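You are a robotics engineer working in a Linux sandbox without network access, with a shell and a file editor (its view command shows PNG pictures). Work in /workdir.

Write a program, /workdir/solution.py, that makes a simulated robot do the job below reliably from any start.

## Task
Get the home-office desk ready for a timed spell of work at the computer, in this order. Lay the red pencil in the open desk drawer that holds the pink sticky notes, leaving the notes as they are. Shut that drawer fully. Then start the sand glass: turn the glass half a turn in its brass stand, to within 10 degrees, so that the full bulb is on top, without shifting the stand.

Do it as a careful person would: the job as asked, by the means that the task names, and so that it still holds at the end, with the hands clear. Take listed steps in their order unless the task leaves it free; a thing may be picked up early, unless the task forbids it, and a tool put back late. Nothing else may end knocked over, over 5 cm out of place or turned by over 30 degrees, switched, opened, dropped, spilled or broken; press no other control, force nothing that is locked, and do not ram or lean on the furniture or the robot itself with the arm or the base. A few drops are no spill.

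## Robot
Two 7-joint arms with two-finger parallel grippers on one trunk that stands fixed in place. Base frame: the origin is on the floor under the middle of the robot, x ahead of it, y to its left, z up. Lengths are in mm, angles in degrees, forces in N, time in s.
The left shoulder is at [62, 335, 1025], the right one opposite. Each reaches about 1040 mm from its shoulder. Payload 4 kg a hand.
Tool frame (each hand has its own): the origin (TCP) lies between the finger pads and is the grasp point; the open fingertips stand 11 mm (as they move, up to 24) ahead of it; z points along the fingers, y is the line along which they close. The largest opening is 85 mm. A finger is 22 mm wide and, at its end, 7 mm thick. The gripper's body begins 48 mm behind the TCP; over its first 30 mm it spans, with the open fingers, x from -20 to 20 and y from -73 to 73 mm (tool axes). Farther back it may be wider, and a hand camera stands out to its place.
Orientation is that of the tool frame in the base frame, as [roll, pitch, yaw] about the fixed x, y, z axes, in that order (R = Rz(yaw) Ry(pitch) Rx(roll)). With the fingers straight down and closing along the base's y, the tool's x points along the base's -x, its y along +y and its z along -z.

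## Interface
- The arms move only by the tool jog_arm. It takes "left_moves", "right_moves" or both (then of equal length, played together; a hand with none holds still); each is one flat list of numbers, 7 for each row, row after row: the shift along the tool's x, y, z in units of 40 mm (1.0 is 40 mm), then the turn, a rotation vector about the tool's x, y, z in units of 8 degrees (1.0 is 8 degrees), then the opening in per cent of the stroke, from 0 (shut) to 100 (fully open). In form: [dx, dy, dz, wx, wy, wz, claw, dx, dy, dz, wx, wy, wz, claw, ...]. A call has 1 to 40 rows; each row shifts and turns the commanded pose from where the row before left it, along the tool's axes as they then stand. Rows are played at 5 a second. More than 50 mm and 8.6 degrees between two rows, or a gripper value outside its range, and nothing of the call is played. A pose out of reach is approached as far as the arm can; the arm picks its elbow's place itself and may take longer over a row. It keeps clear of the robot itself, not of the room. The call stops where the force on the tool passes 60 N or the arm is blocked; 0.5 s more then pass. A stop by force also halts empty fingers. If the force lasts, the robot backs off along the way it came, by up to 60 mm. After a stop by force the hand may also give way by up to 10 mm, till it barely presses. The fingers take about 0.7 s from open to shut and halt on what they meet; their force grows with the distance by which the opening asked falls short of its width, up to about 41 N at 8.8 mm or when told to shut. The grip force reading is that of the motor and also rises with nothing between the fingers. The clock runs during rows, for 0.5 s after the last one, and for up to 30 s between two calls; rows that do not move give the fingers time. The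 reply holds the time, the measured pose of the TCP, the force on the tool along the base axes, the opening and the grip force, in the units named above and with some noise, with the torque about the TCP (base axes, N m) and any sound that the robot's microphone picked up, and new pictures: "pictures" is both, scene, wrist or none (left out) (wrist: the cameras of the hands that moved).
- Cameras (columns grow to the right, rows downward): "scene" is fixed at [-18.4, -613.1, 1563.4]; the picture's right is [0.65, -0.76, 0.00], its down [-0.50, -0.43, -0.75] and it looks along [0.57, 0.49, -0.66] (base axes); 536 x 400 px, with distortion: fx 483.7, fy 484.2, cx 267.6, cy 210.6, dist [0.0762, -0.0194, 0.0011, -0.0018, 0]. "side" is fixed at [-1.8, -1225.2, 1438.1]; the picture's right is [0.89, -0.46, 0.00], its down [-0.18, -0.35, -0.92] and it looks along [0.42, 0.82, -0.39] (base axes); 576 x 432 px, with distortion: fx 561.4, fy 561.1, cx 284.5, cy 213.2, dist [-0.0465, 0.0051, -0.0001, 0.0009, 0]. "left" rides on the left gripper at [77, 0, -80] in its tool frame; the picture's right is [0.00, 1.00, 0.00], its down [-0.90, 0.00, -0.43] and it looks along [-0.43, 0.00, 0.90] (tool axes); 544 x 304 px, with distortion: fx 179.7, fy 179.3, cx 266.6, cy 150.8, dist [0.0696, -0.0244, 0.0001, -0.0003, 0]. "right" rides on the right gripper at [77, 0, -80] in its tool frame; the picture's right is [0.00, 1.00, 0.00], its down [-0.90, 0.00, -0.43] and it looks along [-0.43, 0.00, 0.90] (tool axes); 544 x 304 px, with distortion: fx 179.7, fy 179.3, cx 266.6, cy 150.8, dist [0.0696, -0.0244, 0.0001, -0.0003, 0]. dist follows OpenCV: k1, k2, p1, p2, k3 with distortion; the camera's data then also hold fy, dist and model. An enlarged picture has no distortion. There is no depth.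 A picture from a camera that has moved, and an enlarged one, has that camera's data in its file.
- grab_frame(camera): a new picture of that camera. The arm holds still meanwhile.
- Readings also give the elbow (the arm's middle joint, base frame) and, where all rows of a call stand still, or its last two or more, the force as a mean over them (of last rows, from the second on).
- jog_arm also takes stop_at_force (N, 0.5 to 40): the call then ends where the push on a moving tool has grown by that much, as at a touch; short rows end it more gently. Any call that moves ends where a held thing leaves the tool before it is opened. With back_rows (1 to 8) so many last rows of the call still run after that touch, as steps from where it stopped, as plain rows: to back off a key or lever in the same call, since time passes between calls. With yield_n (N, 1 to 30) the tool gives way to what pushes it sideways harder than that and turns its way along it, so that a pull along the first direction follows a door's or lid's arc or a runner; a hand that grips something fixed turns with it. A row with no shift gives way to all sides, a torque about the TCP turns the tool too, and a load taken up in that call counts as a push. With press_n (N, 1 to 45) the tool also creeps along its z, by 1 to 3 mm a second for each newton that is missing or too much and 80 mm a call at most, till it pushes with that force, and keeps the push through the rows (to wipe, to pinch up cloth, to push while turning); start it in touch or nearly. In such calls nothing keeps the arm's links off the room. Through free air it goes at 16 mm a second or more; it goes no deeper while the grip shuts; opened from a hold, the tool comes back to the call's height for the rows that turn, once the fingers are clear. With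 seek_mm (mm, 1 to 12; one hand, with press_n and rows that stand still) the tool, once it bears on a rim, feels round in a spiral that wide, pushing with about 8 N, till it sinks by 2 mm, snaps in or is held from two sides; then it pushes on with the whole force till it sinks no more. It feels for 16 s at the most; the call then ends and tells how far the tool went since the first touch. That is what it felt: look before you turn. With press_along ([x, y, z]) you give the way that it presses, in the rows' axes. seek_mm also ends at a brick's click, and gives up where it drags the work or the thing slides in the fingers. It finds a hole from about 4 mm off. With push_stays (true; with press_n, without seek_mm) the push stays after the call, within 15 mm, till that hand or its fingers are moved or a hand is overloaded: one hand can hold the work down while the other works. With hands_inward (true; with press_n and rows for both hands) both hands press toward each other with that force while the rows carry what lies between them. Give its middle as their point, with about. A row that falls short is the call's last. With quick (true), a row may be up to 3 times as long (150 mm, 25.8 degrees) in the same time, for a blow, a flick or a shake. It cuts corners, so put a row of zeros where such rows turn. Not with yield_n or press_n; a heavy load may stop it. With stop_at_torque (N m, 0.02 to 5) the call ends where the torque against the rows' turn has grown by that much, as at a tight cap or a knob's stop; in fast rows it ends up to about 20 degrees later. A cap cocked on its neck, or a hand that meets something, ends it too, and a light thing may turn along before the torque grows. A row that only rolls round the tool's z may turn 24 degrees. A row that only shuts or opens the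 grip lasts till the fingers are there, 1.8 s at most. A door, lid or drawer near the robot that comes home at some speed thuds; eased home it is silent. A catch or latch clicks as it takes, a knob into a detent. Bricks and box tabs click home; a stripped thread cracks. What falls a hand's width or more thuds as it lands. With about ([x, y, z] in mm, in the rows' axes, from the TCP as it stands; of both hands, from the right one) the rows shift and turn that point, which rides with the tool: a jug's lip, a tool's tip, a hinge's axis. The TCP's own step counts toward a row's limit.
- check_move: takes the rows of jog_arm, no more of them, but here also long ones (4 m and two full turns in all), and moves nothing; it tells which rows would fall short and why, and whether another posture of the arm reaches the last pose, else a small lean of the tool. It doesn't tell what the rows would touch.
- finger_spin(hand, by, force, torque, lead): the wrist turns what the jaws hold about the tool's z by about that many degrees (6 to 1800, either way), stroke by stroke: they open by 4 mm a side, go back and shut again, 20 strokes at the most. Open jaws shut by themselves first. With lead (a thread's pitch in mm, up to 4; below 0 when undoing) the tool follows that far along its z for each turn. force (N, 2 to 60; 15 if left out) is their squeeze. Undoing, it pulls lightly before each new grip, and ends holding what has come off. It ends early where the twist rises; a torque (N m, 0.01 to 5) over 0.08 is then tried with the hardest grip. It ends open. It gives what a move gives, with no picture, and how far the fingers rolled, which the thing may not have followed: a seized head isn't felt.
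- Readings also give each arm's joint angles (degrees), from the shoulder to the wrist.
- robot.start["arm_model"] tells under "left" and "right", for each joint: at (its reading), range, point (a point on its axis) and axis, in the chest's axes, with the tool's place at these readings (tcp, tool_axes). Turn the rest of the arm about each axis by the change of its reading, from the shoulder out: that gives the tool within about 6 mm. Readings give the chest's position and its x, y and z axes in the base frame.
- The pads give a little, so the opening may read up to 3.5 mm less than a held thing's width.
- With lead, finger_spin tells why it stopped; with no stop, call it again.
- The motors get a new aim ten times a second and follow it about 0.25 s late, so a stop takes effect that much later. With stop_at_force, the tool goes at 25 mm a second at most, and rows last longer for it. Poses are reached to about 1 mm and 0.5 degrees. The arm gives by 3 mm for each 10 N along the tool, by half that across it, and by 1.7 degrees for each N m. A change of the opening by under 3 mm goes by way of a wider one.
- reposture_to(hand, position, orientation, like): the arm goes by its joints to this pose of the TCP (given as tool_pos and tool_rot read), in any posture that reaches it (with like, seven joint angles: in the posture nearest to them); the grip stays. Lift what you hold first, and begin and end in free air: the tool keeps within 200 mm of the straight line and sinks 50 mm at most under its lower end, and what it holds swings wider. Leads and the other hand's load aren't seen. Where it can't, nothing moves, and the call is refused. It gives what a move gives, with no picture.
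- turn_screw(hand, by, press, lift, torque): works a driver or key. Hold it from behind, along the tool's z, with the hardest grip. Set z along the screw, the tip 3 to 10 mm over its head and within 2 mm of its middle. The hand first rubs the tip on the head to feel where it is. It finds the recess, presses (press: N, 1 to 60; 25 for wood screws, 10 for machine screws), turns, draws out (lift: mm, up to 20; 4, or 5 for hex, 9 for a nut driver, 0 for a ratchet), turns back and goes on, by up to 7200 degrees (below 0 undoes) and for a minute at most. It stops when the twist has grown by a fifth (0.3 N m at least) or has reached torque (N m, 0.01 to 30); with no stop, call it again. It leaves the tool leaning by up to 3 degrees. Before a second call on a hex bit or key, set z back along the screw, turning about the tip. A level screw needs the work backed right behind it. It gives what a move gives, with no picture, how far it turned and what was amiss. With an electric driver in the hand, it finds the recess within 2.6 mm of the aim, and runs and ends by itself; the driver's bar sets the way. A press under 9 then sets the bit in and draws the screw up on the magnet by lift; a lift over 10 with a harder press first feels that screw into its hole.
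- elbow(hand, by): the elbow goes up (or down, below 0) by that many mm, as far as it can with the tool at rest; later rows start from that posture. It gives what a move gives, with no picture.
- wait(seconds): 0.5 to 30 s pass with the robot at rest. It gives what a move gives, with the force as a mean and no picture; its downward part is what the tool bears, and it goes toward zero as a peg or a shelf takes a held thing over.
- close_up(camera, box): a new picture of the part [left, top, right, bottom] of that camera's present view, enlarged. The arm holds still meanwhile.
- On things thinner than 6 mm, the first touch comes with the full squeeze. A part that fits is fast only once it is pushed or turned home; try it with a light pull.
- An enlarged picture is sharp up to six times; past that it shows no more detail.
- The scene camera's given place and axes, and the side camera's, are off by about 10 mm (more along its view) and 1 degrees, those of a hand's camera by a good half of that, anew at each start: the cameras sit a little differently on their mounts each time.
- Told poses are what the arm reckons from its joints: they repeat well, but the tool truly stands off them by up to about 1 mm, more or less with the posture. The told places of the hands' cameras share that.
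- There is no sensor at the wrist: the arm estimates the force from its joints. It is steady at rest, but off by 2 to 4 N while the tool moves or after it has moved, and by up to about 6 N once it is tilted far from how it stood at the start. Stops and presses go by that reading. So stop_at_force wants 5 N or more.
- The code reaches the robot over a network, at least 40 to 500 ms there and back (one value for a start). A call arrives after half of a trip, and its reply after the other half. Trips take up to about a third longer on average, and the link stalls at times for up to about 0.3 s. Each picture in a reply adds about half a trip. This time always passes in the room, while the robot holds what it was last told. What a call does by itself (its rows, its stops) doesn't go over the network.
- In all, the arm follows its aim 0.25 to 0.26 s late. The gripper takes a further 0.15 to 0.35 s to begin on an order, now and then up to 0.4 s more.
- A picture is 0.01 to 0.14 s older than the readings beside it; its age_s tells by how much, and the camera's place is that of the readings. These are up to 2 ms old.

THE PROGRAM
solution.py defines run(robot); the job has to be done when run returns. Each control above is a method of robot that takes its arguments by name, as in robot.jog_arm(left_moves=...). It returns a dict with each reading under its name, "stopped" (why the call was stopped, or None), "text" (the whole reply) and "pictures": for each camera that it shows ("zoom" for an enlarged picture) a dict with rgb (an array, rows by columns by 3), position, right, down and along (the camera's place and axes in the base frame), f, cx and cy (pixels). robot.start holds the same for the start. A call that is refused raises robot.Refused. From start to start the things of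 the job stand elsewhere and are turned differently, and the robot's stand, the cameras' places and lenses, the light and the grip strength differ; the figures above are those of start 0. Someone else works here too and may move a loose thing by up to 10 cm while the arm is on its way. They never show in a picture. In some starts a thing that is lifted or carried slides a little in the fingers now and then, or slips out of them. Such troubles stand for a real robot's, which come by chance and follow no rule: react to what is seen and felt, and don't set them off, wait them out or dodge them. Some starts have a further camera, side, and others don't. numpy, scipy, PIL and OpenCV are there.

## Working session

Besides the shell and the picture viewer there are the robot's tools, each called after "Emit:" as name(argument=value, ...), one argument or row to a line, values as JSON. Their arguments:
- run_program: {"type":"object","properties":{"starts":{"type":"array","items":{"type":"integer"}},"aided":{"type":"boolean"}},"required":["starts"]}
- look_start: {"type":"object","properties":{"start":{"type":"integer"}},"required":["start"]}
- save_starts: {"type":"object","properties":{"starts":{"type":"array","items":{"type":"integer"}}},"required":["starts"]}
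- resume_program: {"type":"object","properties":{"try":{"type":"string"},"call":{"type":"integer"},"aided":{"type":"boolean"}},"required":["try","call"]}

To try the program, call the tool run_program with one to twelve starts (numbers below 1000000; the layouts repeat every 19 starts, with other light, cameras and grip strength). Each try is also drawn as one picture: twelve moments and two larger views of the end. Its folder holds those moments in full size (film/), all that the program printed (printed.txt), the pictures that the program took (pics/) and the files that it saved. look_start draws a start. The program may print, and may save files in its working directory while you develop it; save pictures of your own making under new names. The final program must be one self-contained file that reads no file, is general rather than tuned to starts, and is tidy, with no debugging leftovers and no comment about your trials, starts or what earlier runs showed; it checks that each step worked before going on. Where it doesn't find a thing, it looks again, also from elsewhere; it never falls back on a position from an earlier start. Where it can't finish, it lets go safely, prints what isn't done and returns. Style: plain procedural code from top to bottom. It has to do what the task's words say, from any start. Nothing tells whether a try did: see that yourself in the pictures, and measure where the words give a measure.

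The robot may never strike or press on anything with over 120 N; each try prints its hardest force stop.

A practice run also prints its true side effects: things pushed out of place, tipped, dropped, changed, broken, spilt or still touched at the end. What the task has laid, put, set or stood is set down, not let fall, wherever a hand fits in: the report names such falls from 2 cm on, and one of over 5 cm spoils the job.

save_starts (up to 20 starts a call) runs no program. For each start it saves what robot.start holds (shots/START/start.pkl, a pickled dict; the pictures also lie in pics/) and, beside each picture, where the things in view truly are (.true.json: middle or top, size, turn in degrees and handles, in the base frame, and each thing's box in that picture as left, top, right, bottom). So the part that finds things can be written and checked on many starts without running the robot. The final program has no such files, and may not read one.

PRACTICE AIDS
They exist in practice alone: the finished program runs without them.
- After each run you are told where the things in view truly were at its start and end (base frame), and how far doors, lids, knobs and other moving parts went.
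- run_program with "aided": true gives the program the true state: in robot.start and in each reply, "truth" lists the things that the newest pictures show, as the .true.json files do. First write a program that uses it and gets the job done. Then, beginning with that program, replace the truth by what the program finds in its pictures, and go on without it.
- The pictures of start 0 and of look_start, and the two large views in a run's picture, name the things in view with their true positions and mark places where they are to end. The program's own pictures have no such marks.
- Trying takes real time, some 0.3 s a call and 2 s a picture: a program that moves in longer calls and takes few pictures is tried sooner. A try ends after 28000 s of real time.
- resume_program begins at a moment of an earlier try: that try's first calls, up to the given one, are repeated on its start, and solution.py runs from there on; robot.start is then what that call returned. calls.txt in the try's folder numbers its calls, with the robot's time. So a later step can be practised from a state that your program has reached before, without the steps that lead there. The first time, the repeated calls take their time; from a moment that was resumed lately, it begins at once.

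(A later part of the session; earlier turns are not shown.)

Emit:
run_program(
  starts=[57019,95058,133021,171022,209061,285252,380215,570216,760179,950408],
)

```text
start 57019: the program ran to its end; ended at 174 s after 106 calls; force stops 0; side effects: none; picture: runs/028_start57019/film.png
truly, at the start (base frame, mm): pencil middle [547.0, -220.0, 754.0], turned -82.0 degrees; left desk drawer floor top [505.0, -247.0, 637.0], turned -90.0 degrees; left desk drawer middle [505.0, -247.0, 656.0], slid to 200.0 (shut 0.0, open 320.0); sand glass frame middle [904.0, -148.0, 895.0], turned to 0.0 degrees (shut 0.0, open 180.0); ctrl key middle [624.0, -452.0, 761.0], slid to -0.0 (shut 0.0, open 2.0); alt key middle [624.0, -477.0, 761.0], slid to -0.0 (shut 0.0, open 2.0); shift key middle [644.0, -462.0, 761.0], slid to -0.0 (shut 0.0, open 2.0); caps key middle [665.0, -457.0, 761.0], slid to -0.0 (shut 0.0, open 2.0); z key middle [644.0, -494.0, 761.0], slid to -0.0 (shut 0.0, open 2.0); tab key middle [685.0, -455.0, 761.0], slid to -0.0 (shut 0.0, open 2.0); a key middle [665.0, -484.0, 761.0], slid to -0.0 (shut 0.0, open 2.0); x key middle [644.0, -513.0, 761.0], slid to -0.0 (shut 0.0, open 2.0); q key middle [685.0, -479.0, 761.0], slid to -0.0 (shut 0.0, open 2.0); one key middle [706.0, -450.0, 761.0], slid to -0.0 (shut 0.0, open 2.0); s key middle [665.0, -504.0, 761.0], slid to -0.0 (shut 0.0, open 2.0); space key middle [624.0, -543.0, 761.0], slid to -0.0 (shut 0.0, open 2.0)
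truly, at the end (base frame, mm): pencil middle [661.0, -322.0, 641.0], turned 180.0 degrees; left desk drawer middle [705.0, -247.0, 656.0], slid to -0.0 (shut 0.0, open 320.0); sand glass frame middle [904.0, -148.0, 895.0], turned to 179.1 degrees (shut 0.0, open 180.0); dishwasher start button middle [412.0, 546.0, 837.0], slid to -0.0 (shut 0.0, open 2.0); dishwasher power button middle [412.0, 606.0, 837.0], slid to -0.0 (shut 0.0, open 2.0); potted succulent middle [836.0, -228.0, 810.0], turned -90.0 degrees; ctrl key middle [624.0, -452.0, 761.0], slid to -0.0 (shut 0.0, open 2.0); caps key middle [665.0, -457.0, 761.0], slid to -0.0 (shut 0.0, open 2.0); tab key middle [685.0, -455.0, 761.0], slid to -0.0 (shut 0.0, open 2.0); one key middle [706.0, -450.0, 761.0], slid to -0.0 (shut 0.0, open 2.0); shift key middle [644.0, -462.0, 761.0], slid to -0.0 (shut 0.0, open 2.0); esc key middle [726.0, -455.0, 761.0], slid to -0.0 (shut 0.0, open 2.0); alt key middle [624.0, -477.0, 761.0], slid to -0.0 (shut 0.0, open 2.0); two key middle [706.0, -469.0, 761.0], slid to -0.0 (shut 0.0, open 2.0); q key middle [685.0, -479.0, 761.0], slid to -0.0 (shut 0.0, open 2.0); a key middle [665.0, -484.0, 761.0], slid to -0.0 (shut 0.0, open 2.0)
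truly, parts that move: left desk drawer slides from 0 (shut) to 320 (open) mm: 200 at the start, -0 to 200 on the way, -0 at the end; sand glass frame turns from 0 (shut) to 180 (open) degrees: 0 at the start, 0 to 179.1 on the way, 179.1 at the end; ctrl key slides from 0 (shut) to 2 (open) mm: -0 at the start, -0 to -0 on the way, -0 at the end; alt key slides from 0 (shut) to 2 (open) mm: -0 at the start, -0 to -0 on the way, -0 at the end; shift key slides from 0 (shut) to 2 (open) mm: -0 at the start, -0 to -0 on the way, -0 at the end; caps key slides from 0 (shut) to 2 (open) mm: -0 at the start, -0 to -0 on the way, -0 at the end; z key slides from 0 (shut) to 2 (open) mm: -0 at the start, -0 to -0 on the way, -0 at the end; tab key slides from 0 (shut) to 2 (open) mm: -0 at the start, -0 to -0 on the way, -0 at the end
The glass is turned by 179 degrees; its stand is 1 mm from where it was.
Done: the pencil is in the drawer, the drawer is shut and the sand glass runs.

start 95058: the program ran to its end; ended at 192 s after 110 calls; force stops 0; side effects: none; picture: runs/028_start95058/film.png
truly, at the start (base frame, mm): pencil middle [666.0, 414.0, 754.0], turned -159.0 degrees; left desk drawer floor top [496.0, 289.0, 637.0], turned -45.0 degrees; left desk drawer middle [496.0, 289.0, 656.0], slid to 200.0 (shut 0.0, open 320.0); sand glass frame middle [739.0, 637.0, 895.0], turned to 0.0 degrees (shut 0.0, open 180.0)
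truly, at the end (base frame, mm): pencil middle [660.0, 345.0, 641.0], turned -135.0 degrees; left desk drawer middle [638.0, 430.0, 656.0], slid to -0.0 (shut 0.0, open 320.0); sand glass frame middle [738.0, 638.0, 895.0], turned to 176.4 degrees (shut 0.0, open 180.0); potted succulent middle [748.0, 532.0, 810.0], turned -45.0 degrees; ctrl key middle [726.0, 228.0, 761.0], slid to -0.0 (shut 0.0, open 2.0); caps key middle [758.0, 253.0, 761.0], slid to -0.0 (shut 0.0, open 2.0); tab key middle [771.0, 269.0, 761.0], slid to -0.0 (shut 0.0, open 2.0); one key middle [782.0, 287.0, 761.0], slid to -0.0 (shut 0.0, open 2.0); shift key middle [747.0, 235.0, 761.0], slid to -0.0 (shut 0.0, open 2.0); esc key middle [800.0, 298.0, 761.0], slid to -0.0 (shut 0.0, open 2.0); alt key middle [743.0, 210.0, 761.0], slid to -0.0 (shut 0.0, open 2.0); two key middle [796.0, 273.0, 761.0], slid to -0.0 (shut 0.0, open 2.0); q key middle [788.0, 252.0, 761.0], slid to -0.0 (shut 0.0, open 2.0); a key middle [777.0, 234.0, 761.0], slid to -0.0 (shut 0.0, open 2.0); z key middle [769.0, 213.0, 761.0], slid to -0.0 (shut 0.0, open 2.0); computer screen middle [976.0, 385.0, 1015.0], turned to -0.0 degrees (shut 0.0, open 18.0)
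truly, parts that move: left desk drawer slides from 0 (shut) to 320 (open) mm: 200 at the start, -0 to 200 on the way, -0 at the end; sand glass frame turns from 0 (shut) to 180 (open) degrees: 0 at the start, 0 to 176.4 on the way, 176.4 at the end; ctrl key slides from 0 (shut) to 2 (open) mm: -0 at the start, -0 to -0 on the way, -0 at the end; alt key slides from 0 (shut) to 2 (open) mm: -0 at the start, -0 to -0 on the way, -0 at the end; shift key slides from 0 (shut) to 2 (open) mm: -0 at the start, -0 to -0 on the way, -0 at the end; caps key slides from 0 (shut) to 2 (open) mm: -0 at the start, -0 to -0 on the way, -0 at the end; z key slides from 0 (shut) to 2 (open) mm: -0 at the start, -0 to -0 on the way, -0 at the end; tab key slides from 0 (shut) to 2 (open) mm: -0 at the start, -0 to -0 on the way, -0 at the end
The glass is turned by 176 degrees; its stand is 2 mm from where it was.
Done: the pencil is in the drawer, the drawer is shut and the sand glass runs.

start 133021: the program ran to its end; ended at 227 s after 110 calls; force stops 0; side effects: none; picture: runs/028_start133021/film.png
truly, at the start (base frame, mm): pencil middle [615.0, -76.0, 754.0], turned -136.0 degrees; left desk drawer floor top [455.0, 3.0, 637.0], turned -90.0 degrees; left desk drawer middle [455.0, 3.0, 656.0], slid to 200.0 (shut 0.0, open 320.0); sand glass frame middle [854.0, 100.0, 895.0], turned to 0.0 degrees (shut 0.0, open 180.0); ctrl key middle [574.0, -202.0, 761.0], slid to -0.0 (shut 0.0, open 2.0); alt key middle [574.0, -227.0, 761.0], slid to -0.0 (shut 0.0, open 2.0); shift key middle [594.0, -212.0, 761.0], slid to -0.0 (shut 0.0, open 2.0); caps key middle [615.0, -207.0, 761.0], slid to -0.0 (shut 0.0, open 2.0); z key middle [594.0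, -244.0, 761.0], slid to -0.0 (shut 0.0, open 2.0); a key middle [615.0, -234.0, 761.0], slid to -0.0 (shut 0.0, open 2.0); x key middle [594.0, -263.0, 761.0], slid to -0.0 (shut 0.0, open 2.0); tab key middle [635.0, -205.0, 761.0], slid to -0.0 (shut 0.0, open 2.0); space key middle [574.0, -292.0, 761.0], slid to -0.0 (shut 0.0, open 2.0); s key middle [615.0, -254.0, 761.0], slid to -0.0 (shut 0.0, open 2.0); q key middle [635.0, -229.0, 761.0], slid to -0.0 (shut 0.0, open 2.0); c key middle [594.0, -283.0, 761.0], slid to -0.0 (shut 0.0, open 2.0)
truly, at the end (base frame, mm): pencil middle [611.0, -75.0, 641.0], turned -179.0 degrees; left desk drawer middle [655.0, 3.0, 656.0], slid to -0.0 (shut 0.0, open 320.0); sand glass frame middle [854.0, 100.0, 895.0], turned to 177.2 degrees (shut 0.0, open 180.0); potted succulent middle [786.0, 20.0, 810.0], turned -90.0 degrees; ctrl key middle [574.0, -202.0, 761.0], slid to -0.0 (shut 0.0, open 2.0); caps key middle [615.0, -207.0, 761.0], slid to -0.0 (shut 0.0, open 2.0); tab key middle [635.0, -205.0, 761.0], slid to -0.0 (shut 0.0, open 2.0); one key middle [656.0, -200.0, 761.0], slid to -0.0 (shut 0.0, open 2.0); shift key middle [594.0, -212.0, 761.0], slid to -0.0 (shut 0.0, open 2.0); esc key middle [676.0, -205.0, 761.0], slid to -0.0 (shut 0.0, open 2.0); alt key middle [574.0, -227.0, 761.0], slid to -0.0 (shut 0.0, open 2.0); two key middle [656.0, -219.0, 761.0], slid to -0.0 (shut 0.0, open 2.0); q key middle [635.0, -229.0, 761.0], slid to -0.0 (shut 0.0, open 2.0); a key middle [615.0, -234.0, 761.0], slid to -0.0 (shut 0.0, open 2.0); sand glass middle [854.0, 112.0, 828.0], turned -90.0 degrees; z key middle [594.0, -244.0, 761.0], slid to -0.0 (shut 0.0, open 2.0)
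truly, parts that move: left desk drawer slides from 0 (shut) to 320 (open) mm: 200 at the start, -0 to 200 on the way, -0 at the end; sand glass frame turns from 0 (shut) to 180 (open) degrees: 0 at the start, 0 to 177.2 on the way, 177.2 at the end; ctrl key slides from 0 (shut) to 2 (open) mm: -0 at the start, -0 to -0 on the way, -0 at the end; alt key slides from 0 (shut) to 2 (open) mm: -0 at the start, -0 to -0 on the way, -0 at the end; shift key slides from 0 (shut) to 2 (open) mm: -0 at the start, -0 to -0 on the way, -0 at the end; caps key slides from 0 (shut) to 2 (open) mm: -0 at the start, -0 to -0 on the way, -0 at the end; z key slides from 0 (shut) to 2 (open) mm: -0 at the start, -0 to -0 on the way, -0 at the end; a key slides from 0 (shut) to 2 (open) mm: -0 at the start, -0 to -0 on the way, -0 at the end
The glass is turned by 177 degrees; its stand is 1 mm from where it was.
Done: the pencil is in the drawer, the drawer is shut and the sand glass runs.

start 171022: the program ran to its end; ended at 171 s after 106 calls; force stops 0; side effects: none; picture: runs/028_start171022/film.png
truly, at the start (base frame, mm): pencil middle [702.0, -446.0, 754.0], turned 11.0 degrees; left desk drawer floor top [555.0, -297.0, 637.0], turned -90.0 degrees; left desk drawer middle [555.0, -297.0, 656.0], slid to 200.0 (shut 0.0, open 320.0); sand glass frame middle [922.0, -223.0, 895.0], turned to 0.0 degrees (shut 0.0, open 180.0)
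truly, at the end (base frame, mm): pencil middle [725.0, -353.0, 641.0], turned -1.0 degrees; left desk drawer middle [755.0, -297.0, 656.0], slid to -0.0 (shut 0.0, open 320.0); sand glass frame middle [922.0, -223.0, 895.0], turned to 178.0 degrees (shut 0.0, open 180.0); potted succulent middle [854.0, -303.0, 810.0], turned -90.0 degrees; ctrl key middle [674.0, -502.0, 761.0], slid to -0.0 (shut 0.0, open 2.0); sand glass middle [922.0, -211.0, 828.0], turned -90.0 degrees; caps key middle [715.0, -507.0, 761.0], slid to -0.0 (shut 0.0, open 2.0); tab key middle [735.0, -505.0, 761.0], slid to -0.0 (shut 0.0, open 2.0); one key middle [756.0, -500.0, 761.0], slid to -0.0 (shut 0.0, open 2.0); shift key middle [694.0, -512.0, 761.0], slid to -0.0 (shut 0.0, open 2.0); esc key middle [776.0, -505.0, 761.0], slid to -0.0 (shut 0.0, open 2.0); alt key middle [674.0, -527.0, 761.0], slid to -0.0 (shut 0.0, open 2.0); two key middle [756.0, -519.0, 761.0], slid to -0.0 (shut 0.0, open 2.0); q key middle [735.0, -529.0, 761.0], slid to -0.0 (shut 0.0, open 2.0); a key middle [715.0, -534.0, 761.0], slid to -0.0 (shut 0.0, open 2.0); z key middle [694.0, -544.0, 761.0], slid to -0.0 (shut 0.0, open 2.0)
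truly, parts that move: left desk drawer slides from 0 (shut) to 320 (open) mm: 200 at the start, -0 to 200 on the way, -0 at the end; sand glass frame turns from 0 (shut) to 180 (open) degrees: 0 at the start, 0 to 178 on the way, 178 at the end; dishwasher start button slides from 0 (shut) to 2 (open) mm: -0 at the start, -0 to -0 on the way, -0 at the end; sign slider slides from 0 (shut) to 76 (open) mm: -0 at the start, -0 to -0 on the way, -0 at the end; ctrl key slides from 0 (shut) to 2 (open) mm: -0 at the start, -0 to -0 on the way, -0 at the end; alt key slides from 0 (shut) to 2 (open) mm: -0 at the start, -0 to -0 on the way, -0 at the end; shift key slides from 0 (shut) to 2 (open) mm: -0 at the start, -0 to -0 on the way, -0 at the end; caps key slides from 0 (shut) to 2 (open) mm: -0 at the start, -0 to -0 on the way, -0 at the end
The glass is turned by 178 degrees; its stand is 2 mm from where it was.
Done: the pencil is in the drawer, the drawer is shut and the sand glass runs.

start 209061: the program ran to its end; ended at 194 s after 126 calls; force stops 0; side effects: none; picture: runs/028_start209061/film.png
truly, at the start (base frame, mm): pencil middle [887.0, 104.0, 754.0], turned -111.0 degrees; left desk drawer floor top [744.0, 42.0, 637.0], turned -45.0 degrees; left desk drawer middle [744.0, 42.0, 656.0], slid to 200.0 (shut 0.0, open 320.0); sand glass frame middle [973.0, 376.0, 895.0], turned to 0.0 degrees (shut 0.0, open 180.0)
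truly, at the end (base frame, mm): pencil middle [915.0, 90.0, 641.0], turned -136.0 degrees; left desk drawer middle [885.0, 183.0, 656.0], slid to -0.0 (shut 0.0, open 320.0); sand glass frame middle [973.0, 376.0, 895.0], turned to 176.4 degrees (shut 0.0, open 180.0); potted succulent middle [982.0, 271.0, 810.0], turned -45.0 degrees; ctrl key middle [973.0, -20.0, 761.0], slid to -0.0 (shut 0.0, open 2.0); caps key middle [1006.0, 6.0, 761.0], slid to -0.0 (shut 0.0, open 2.0); tab key middle [1018.0, 22.0, 761.0], slid to -0.0 (shut 0.0, open 2.0); one key middle [1029.0, 40.0, 761.0], slid to -0.0 (shut 0.0, open 2.0); shift key middle [995.0, -12.0, 761.0], slid to -0.0 (shut 0.0, open 2.0); esc key middle [1047.0, 51.0, 761.0], slid to -0.0 (shut 0.0, open 2.0); alt key middle [990.0, -37.0, 761.0], slid to -0.0 (shut 0.0, open 2.0); two key middle [1043.0, 26.0, 761.0], slid to -0.0 (shut 0.0, open 2.0); q key middle [1036.0, 5.0, 761.0], slid to -0.0 (shut 0.0, open 2.0); a key middle [1025.0, -13.0, 761.0], slid to -0.0 (shut 0.0, open 2.0); sand glass middle [965.0, 384.0, 828.0], turned -45.0 degrees; z key middle [1017.0, -34.0, 761.0], slid to -0.0 (shut 0.0, open 2.0)
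truly, parts that move: left desk drawer slides from 0 (shut) to 320 (open) mm: 200 at the start, -0 to 200 on the way, -0 at the end; sand glass frame turns from 0 (shut) to 180 (open) degrees: 0 at the start, 0 to 176.4 on the way, 176.4 at the end; ctrl key slides from 0 (shut) to 2 (open) mm: -0 at the start, -0 to -0 on the way, -0 at the end; alt key slides from 0 (shut) to 2 (open) mm: -0 at the start, -0 to -0 on the way, -0 at the end; shift key slides from 0 (shut) to 2 (open) mm: -0 at the start, -0 to -0 on the way, -0 at the end; caps key slides from 0 (shut) to 2 (open) mm: -0 at the start, -0 to -0 on the way, -0 at the end; z key slides from 0 (shut) to 2 (open) mm: -0 at the start, -0 to -0 on the way, -0 at the end; tab key slides from 0 (shut) to 2 (open) mm: -0 at the start, -0 to -0 on the way, -0 at the end
The glass is turned by 176 degrees; its stand is 2 mm from where it was.
Done: the pencil is in the drawer, the drawer is shut and the sand glass runs.

start 285252: the program ran to its end; ended at 180 s after 106 calls; force stops 0; side effects: none; picture: runs/028_start285252/film.png
truly, at the start (base frame, mm): pencil middle [575.0, -185.0, 754.0], turned -95.0 degrees; left desk drawer floor top [505.0, 53.0, 637.0], turned -90.0 degrees; left desk drawer middle [505.0, 53.0, 656.0], slid to 200.0 (shut 0.0, open 320.0); sand glass frame middle [904.0, 86.0, 895.0], turned to 0.0 degrees (shut 0.0, open 180.0); ctrl key middle [624.0, -152.0, 761.0], slid to -0.0 (shut 0.0, open 2.0); alt key middle [624.0, -177.0, 761.0], slid to -0.0 (shut 0.0, open 2.0); shift key middle [644.0, -162.0, 761.0], slid to -0.0 (shut 0.0, open 2.0); z key middle [644.0, -194.0, 761.0], slid to -0.0 (shut 0.0, open 2.0); caps key middle [665.0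, -157.0, 761.0], slid to -0.0 (shut 0.0, open 2.0); x key middle [644.0, -213.0, 761.0], slid to -0.0 (shut 0.0, open 2.0); space key middle [624.0, -243.0, 761.0], slid to -0.0 (shut 0.0, open 2.0); a key middle [665.0, -184.0, 761.0], slid to -0.0 (shut 0.0, open 2.0); end cupboard light button middle [752.0, 375.0, 1379.0], slid to -0.0 (shut 0.0, open 2.0); c key middle [644.0, -233.0, 761.0], slid to -0.0 (shut 0.0, open 2.0); s key middle [665.0, -204.0, 761.0], slid to -0.0 (shut 0.0, open 2.0); tab key middle [685.0, -155.0, 761.0], slid to -0.0 (shut 0.0, open 2.0)
truly, at the end (base frame, mm): pencil middle [675.0, -4.0, 641.0], turned -1.0 degrees; left desk drawer middle [705.0, 53.0, 656.0], slid to -0.0 (shut 0.0, open 320.0); sand glass frame middle [904.0, 86.0, 895.0], turned to 177.8 degrees (shut 0.0, open 180.0); potted succulent middle [836.0, 6.0, 810.0], turned -90.0 degrees; ctrl key middle [624.0, -152.0, 761.0], slid to -0.0 (shut 0.0, open 2.0); caps key middle [665.0, -157.0, 761.0], slid to -0.0 (shut 0.0, open 2.0); tab key middle [685.0, -155.0, 761.0], slid to -0.0 (shut 0.0, open 2.0); one key middle [706.0, -150.0, 761.0], slid to -0.0 (shut 0.0, open 2.0); shift key middle [644.0, -162.0, 761.0], slid to -0.0 (shut 0.0, open 2.0); esc key middle [726.0, -155.0, 761.0], slid to -0.0 (shut 0.0, open 2.0); alt key middle [624.0, -177.0, 761.0], slid to -0.0 (shut 0.0, open 2.0); sand glass middle [904.0, 98.0, 828.0], turned -90.0 degrees; two key middle [706.0, -169.0, 761.0], slid to -0.0 (shut 0.0, open 2.0); q key middle [685.0, -179.0, 761.0], slid to -0.0 (shut 0.0, open 2.0); a key middle [665.0, -184.0, 761.0], slid to -0.0 (shut 0.0, open 2.0); z key middle [644.0, -194.0, 761.0], slid to -0.0 (shut 0.0, open 2.0)
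truly, parts that move: left desk drawer slides from 0 (shut) to 320 (open) mm: 200 at the start, -0 to 200 on the way, -0 at the end; sand glass frame turns from 0 (shut) to 180 (open) degrees: 0 at the start, 0 to 177.8 on the way, 177.8 at the end; ctrl key slides from 0 (shut) to 2 (open) mm: -0 at the start, -0 to -0 on the way, -0 at the end; alt key slides from 0 (shut) to 2 (open) mm: -0 at the start, -0 to -0 on the way, -0 at the end; shift key slides from 0 (shut) to 2 (open) mm: -0 at the start, -0 to -0 on the way, -0 at the end; z key slides from 0 (shut) to 2 (open) mm: -0 at the start, -0 to -0 on the way, -0 at the end; caps key slides from 0 (shut) to 2 (open) mm: -0 at the start, -0 to -0 on the way, -0 at the end; x key slides from 0 (shut) to 2 (open) mm: -0 at the start, -0 to -0 on the way, -0 at the end
The glass is turned by 178 degrees; its stand is 1 mm from where it was.
Done: the pencil is in the drawer, the drawer is shut and the sand glass runs.

start 380215: the program ran to its end; ended at 211 s after 124 calls; force stops 0; side effects: none; picture: runs/028_start380215/film.png
truly, at the start (base frame, mm): pencil middle [638.0, 145.0, 754.0], turned 165.0 degrees; left desk drawer floor top [455.0, 3.0, 637.0], turned -90.0 degrees; left desk drawer middle [455.0, 3.0, 656.0], slid to 200.0 (shut 0.0, open 320.0); sand glass frame middle [854.0, 46.0, 895.0], turned to 0.0 degrees (shut 0.0, open 180.0); ctrl key middle [574.0, -202.0, 761.0], slid to -0.0 (shut 0.0, open 2.0); alt key middle [574.0, -227.0, 761.0], slid to -0.0 (shut 0.0, open 2.0); shift key middle [594.0, -212.0, 761.0], slid to -0.0 (shut 0.0, open 2.0); caps key middle [615.0, -207.0, 761.0], slid to -0.0 (shut 0.0, open 2.0); z key middle [594.0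, -244.0, 761.0], slid to -0.0 (shut 0.0, open 2.0); a key middle [615.0, -234.0, 761.0], slid to -0.0 (shut 0.0, open 2.0); tab key middle [635.0, -205.0, 761.0], slid to -0.0 (shut 0.0, open 2.0); x key middle [594.0, -263.0, 761.0], slid to -0.0 (shut 0.0, open 2.0); s key middle [615.0, -254.0, 761.0], slid to -0.0 (shut 0.0, open 2.0); space key middle [574.0, -292.0, 761.0], slid to -0.0 (shut 0.0, open 2.0); q key middle [635.0, -229.0, 761.0], slid to -0.0 (shut 0.0, open 2.0); c key middle [594.0, -283.0, 761.0], slid to -0.0 (shut 0.0, open 2.0)
truly, at the end (base frame, mm): pencil middle [611.0, -77.0, 641.0], turned 180.0 degrees; left desk drawer middle [655.0, 3.0, 656.0], slid to -0.0 (shut 0.0, open 320.0); sand glass frame middle [854.0, 46.0, 895.0], turned to 177.9 degrees (shut 0.0, open 180.0); potted succulent middle [786.0, -34.0, 810.0], turned -90.0 degrees; ctrl key middle [574.0, -202.0, 761.0], slid to -0.0 (shut 0.0, open 2.0); caps key middle [615.0, -207.0, 761.0], slid to -0.0 (shut 0.0, open 2.0); tab key middle [635.0, -205.0, 761.0], slid to -0.0 (shut 0.0, open 2.0); one key middle [656.0, -200.0, 761.0], slid to -0.0 (shut 0.0, open 2.0); shift key middle [594.0, -212.0, 761.0], slid to -0.0 (shut 0.0, open 2.0); esc key middle [676.0, -205.0, 761.0], slid to -0.0 (shut 0.0, open 2.0); alt key middle [574.0, -227.0, 761.0], slid to -0.0 (shut 0.0, open 2.0); two key middle [656.0, -219.0, 761.0], slid to -0.0 (shut 0.0, open 2.0); sand glass middle [854.0, 58.0, 828.0], turned -90.0 degrees; q key middle [635.0, -229.0, 761.0], slid to -0.0 (shut 0.0, open 2.0); a key middle [615.0, -234.0, 761.0], slid to -0.0 (shut 0.0, open 2.0); z key middle [594.0, -244.0, 761.0], slid to -0.0 (shut 0.0, open 2.0)
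truly, parts that move: left desk drawer slides from 0 (shut) to 320 (open) mm: 200 at the start, -0 to 200 on the way, -0 at the end; sand glass frame turns from 0 (shut) to 180 (open) degrees: 0 at the start, 0 to 177.9 on the way, 177.9 at the end; ctrl key slides from 0 (shut) to 2 (open) mm: -0 at the start, -0 to -0 on the way, -0 at the end; alt key slides from 0 (shut) to 2 (open) mm: -0 at the start, -0 to -0 on the way, -0 at the end; shift key slides from 0 (shut) to 2 (open) mm: -0 at the start, -0 to -0 on the way, -0 at the end; caps key slides from 0 (shut) to 2 (open) mm: -0 at the start, -0 to -0 on the way, -0 at the end; z key slides from 0 (shut) to 2 (open) mm: -0 at the start, -0 to -0 on the way, -0 at the end; a key slides from 0 (shut) to 2 (open) mm: -0 at the start, -0 to -0 on the way, -0 at the end
The glass is turned by 178 degrees; its stand is 1 mm from where it was.
Done: the pencil is in the drawer, the drawer is shut and the sand glass runs.

start 570216: the program ran to its end; ended at 215 s after 110 calls; force stops 0; side effects: none; picture: runs/028_start570216/film.png
truly, at the start (base frame, mm): pencil middle [547.0, -77.0, 754.0], turned -21.0 degrees; left desk drawer floor top [455.0, 3.0, 637.0], turned -90.0 degrees; left desk drawer middle [455.0, 3.0, 656.0], slid to 200.0 (shut 0.0, open 320.0); sand glass frame middle [854.0, 46.0, 895.0], turned to 0.0 degrees (shut 0.0, open 180.0); ctrl key middle [574.0, -202.0, 761.0], slid to -0.0 (shut 0.0, open 2.0); alt key middle [574.0, -227.0, 761.0], slid to -0.0 (shut 0.0, open 2.0); shift key middle [594.0, -212.0, 761.0], slid to -0.0 (shut 0.0, open 2.0); caps key middle [615.0, -207.0, 761.0], slid to -0.0 (shut 0.0, open 2.0); z key middle [594.0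, -244.0, 761.0], slid to -0.0 (shut 0.0, open 2.0); a key middle [615.0, -234.0, 761.0], slid to -0.0 (shut 0.0, open 2.0); tab key middle [635.0, -205.0, 761.0], slid to -0.0 (shut 0.0, open 2.0); x key middle [594.0, -263.0, 761.0], slid to -0.0 (shut 0.0, open 2.0); s key middle [615.0, -254.0, 761.0], slid to -0.0 (shut 0.0, open 2.0); q key middle [635.0, -229.0, 761.0], slid to -0.0 (shut 0.0, open 2.0); space key middle [574.0, -292.0, 761.0], slid to -0.0 (shut 0.0, open 2.0); one key middle [656.0, -200.0, 761.0], slid to -0.0 (shut 0.0, open 2.0)
truly, at the end (base frame, mm): pencil middle [623.0, -74.0, 641.0], turned 0.0 degrees; left desk drawer middle [655.0, 3.0, 656.0], slid to -0.0 (shut 0.0, open 320.0); sand glass frame middle [854.0, 46.0, 895.0], turned to 176.5 degrees (shut 0.0, open 180.0); potted succulent middle [786.0, -34.0, 810.0], turned -90.0 degrees; ctrl key middle [574.0, -202.0, 761.0], slid to -0.0 (shut 0.0, open 2.0); caps key middle [615.0, -207.0, 761.0], slid to -0.0 (shut 0.0, open 2.0); tab key middle [635.0, -205.0, 761.0], slid to -0.0 (shut 0.0, open 2.0); one key middle [656.0, -200.0, 761.0], slid to -0.0 (shut 0.0, open 2.0); shift key middle [594.0, -212.0, 761.0], slid to -0.0 (shut 0.0, open 2.0); esc key middle [676.0, -205.0, 761.0], slid to -0.0 (shut 0.0, open 2.0); alt key middle [574.0, -227.0, 761.0], slid to -0.0 (shut 0.0, open 2.0); two key middle [656.0, -219.0, 761.0], slid to -0.0 (shut 0.0, open 2.0); sand glass middle [854.0, 58.0, 828.0], turned -90.0 degrees; q key middle [635.0, -229.0, 761.0], slid to -0.0 (shut 0.0, open 2.0); a key middle [615.0, -234.0, 761.0], slid to -0.0 (shut 0.0, open 2.0); z key middle [594.0, -244.0, 761.0], slid to -0.0 (shut 0.0, open 2.0)
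truly, parts that move: left desk drawer slides from 0 (shut) to 320 (open) mm: 200 at the start, -0 to 200 on the way, -0 at the end; sand glass frame turns from 0 (shut) to 180 (open) degrees: 0 at the start, 0 to 176.5 on the way, 176.5 at the end; ctrl key slides from 0 (shut) to 2 (open) mm: -0 at the start, -0 to -0 on the way, -0 at the end; alt key slides from 0 (shut) to 2 (open) mm: -0 at the start, -0 to -0 on the way, -0 at the end; shift key slides from 0 (shut) to 2 (open) mm: -0 at the start, -0 to -0 on the way, -0 at the end; caps key slides from 0 (shut) to 2 (open) mm: -0 at the start, -0 to -0 on the way, -0 at the end; z key slides from 0 (shut) to 2 (open) mm: -0 at the start, -0 to -0 on the way, -0 at the end; a key slides from 0 (shut) to 2 (open) mm: -0 at the start, -0 to -0 on the way, -0 at the end
The glass is turned by 176 degrees; its stand is 2 mm from where it was.
Done: the pencil is in the drawer, the drawer is shut and the sand glass runs.

start 760179: the program ran to its end; ended at 199 s after 106 calls; force stops 0; side effects: none; picture: runs/028_start760179/film.png
truly, at the start (base frame, mm): pencil middle [734.0, 219.0, 754.0], turned -86.0 degrees; left desk drawer floor top [555.0, 104.0, 637.0], turned -90.0 degrees; left desk drawer middle [555.0, 104.0, 656.0], slid to 200.0 (shut 0.0, open 320.0); sand glass frame middle [936.0, 178.0, 895.0], turned to 0.0 degrees (shut 0.0, open 180.0)
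truly, at the end (base frame, mm): pencil middle [735.0, 45.0, 641.0], turned 0.0 degrees; left desk drawer middle [755.0, 104.0, 656.0], slid to -0.0 (shut 0.0, open 320.0); sand glass frame middle [936.0, 178.0, 895.0], turned to 177.1 degrees (shut 0.0, open 180.0); potted succulent middle [868.0, 97.0, 810.0], turned -90.0 degrees; ctrl key middle [674.0, -102.0, 761.0], slid to -0.0 (shut 0.0, open 2.0); caps key middle [715.0, -107.0, 761.0], slid to -0.0 (shut 0.0, open 2.0); tab key middle [735.0, -105.0, 761.0], slid to -0.0 (shut 0.0, open 2.0); one key middle [756.0, -100.0, 761.0], slid to -0.0 (shut 0.0, open 2.0); shift key middle [694.0, -112.0, 761.0], slid to -0.0 (shut 0.0, open 2.0); sand glass middle [936.0, 189.0, 828.0], turned -90.0 degrees; esc key middle [776.0, -105.0, 761.0], slid to -0.0 (shut 0.0, open 2.0); alt key middle [674.0, -127.0, 761.0], slid to -0.0 (shut 0.0, open 2.0); two key middle [756.0, -119.0, 761.0], slid to -0.0 (shut 0.0, open 2.0); q key middle [735.0, -129.0, 761.0], slid to -0.0 (shut 0.0, open 2.0); a key middle [715.0, -134.0, 761.0], slid to -0.0 (shut 0.0, open 2.0); z key middle [694.0, -144.0, 761.0], slid to -0.0 (shut 0.0, open 2.0)
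truly, parts that move: left desk drawer slides from 0 (shut) to 320 (open) mm: 200 at the start, -0 to 200 on the way, -0 at the end; sand glass frame turns from 0 (shut) to 180 (open) degrees: 0 at the start, 0 to 177.1 on the way, 177.1 at the end; ctrl key slides from 0 (shut) to 2 (open) mm: -0 at the start, -0 to -0 on the way, -0 at the end; alt key slides from 0 (shut) to 2 (open) mm: -0 at the start, -0 to -0 on the way, -0 at the end; shift key slides from 0 (shut) to 2 (open) mm: -0 at the start, -0 to -0 on the way, -0 at the end; caps key slides from 0 (shut) to 2 (open) mm: -0 at the start, -0 to -0 on the way, -0 at the end; z key slides from 0 (shut) to 2 (open) mm: -0 at the start, -0 to -0 on the way, -0 at the end; tab key slides from 0 (shut) to 2 (open) mm: -0 at the start, -0 to -0 on the way, -0 at the end
The glass is turned by 177 degrees; its stand is 1 mm from where it was.
Done: the pencil is in the drawer, the drawer is shut and the sand glass runs.

start 950408: the program ran to its end; ended at 218 s after 106 calls; force stops 0; side effects: none; picture: runs/028_start950408/film.png
truly, at the start (base frame, mm): pencil middle [627.0, -124.0, 754.0], turned -54.0 degrees; left desk drawer floor top [455.0, -97.0, 637.0], turned -90.0 degrees; left desk drawer middle [455.0, -97.0, 656.0], slid to 200.0 (shut 0.0, open 320.0); sand glass frame middle [822.0, -23.0, 895.0], turned to 0.0 degrees (shut 0.0, open 180.0)
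truly, at the end (base frame, mm): pencil middle [649.0, -151.0, 641.0], turned -1.0 degrees; left desk drawer middle [655.0, -97.0, 656.0], slid to -0.0 (shut 0.0, open 320.0); sand glass frame middle [822.0, -23.0, 895.0], turned to 176.1 degrees (shut 0.0, open 180.0); dishwasher start button middle [362.0, 696.0, 837.0], slid to -0.0 (shut 0.0, open 2.0); potted succulent middle [754.0, -103.0, 810.0], turned -90.0 degrees; dishwasher power button middle [362.0, 756.0, 837.0], slid to -0.0 (shut 0.0, open 2.0); ctrl key middle [574.0, -302.0, 761.0], slid to -0.0 (shut 0.0, open 2.0); sand glass middle [822.0, -11.0, 828.0], turned -90.0 degrees; caps key middle [615.0, -307.0, 761.0], slid to -0.0 (shut 0.0, open 2.0); tab key middle [635.0, -305.0, 761.0], slid to -0.0 (shut 0.0, open 2.0); one key middle [656.0, -300.0, 761.0], slid to -0.0 (shut 0.0, open 2.0); shift key middle [594.0, -312.0, 761.0], slid to -0.0 (shut 0.0, open 2.0); esc key middle [676.0, -305.0, 761.0], slid to -0.0 (shut 0.0, open 2.0); alt key middle [574.0, -327.0, 761.0], slid to -0.0 (shut 0.0, open 2.0); two key middle [656.0, -319.0, 761.0], slid to -0.0 (shut 0.0, open 2.0); q key middle [635.0, -329.0, 761.0], slid to -0.0 (shut 0.0, open 2.0)
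truly, parts that move: left desk drawer slides from 0 (shut) to 320 (open) mm: 200 at the start, -0 to 200 on the way, -0 at the end; sand glass frame turns from 0 (shut) to 180 (open) degrees: 0 at the start, 0 to 176.1 on the way, 176.1 at the end; dishwasher start button slides from 0 (shut) to 2 (open) mm: -0 at the start, -0 to -0 on the way, -0 at the end; dishwasher power button slides from 0 (shut) to 2 (open) mm: -0 at the start, -0 to -0 on the way, -0 at the end; ctrl key slides from 0 (shut) to 2 (open) mm: -0 at the start, -0 to -0 on the way, -0 at the end; alt key slides from 0 (shut) to 2 (open) mm: -0 at the start, -0 to -0 on the way, -0 at the end; shift key slides from 0 (shut) to 2 (open) mm: -0 at the start, -0 to -0 on the way, -0 at the end; caps key slides from 0 (shut) to 2 (open) mm: -0 at the start, -0 to -0 on the way, -0 at the end
The glass is turned by 176 degrees; its stand is 0 mm from where it was.
Done: the pencil is in the drawer, the drawer is shut and the sand glass runs.
```

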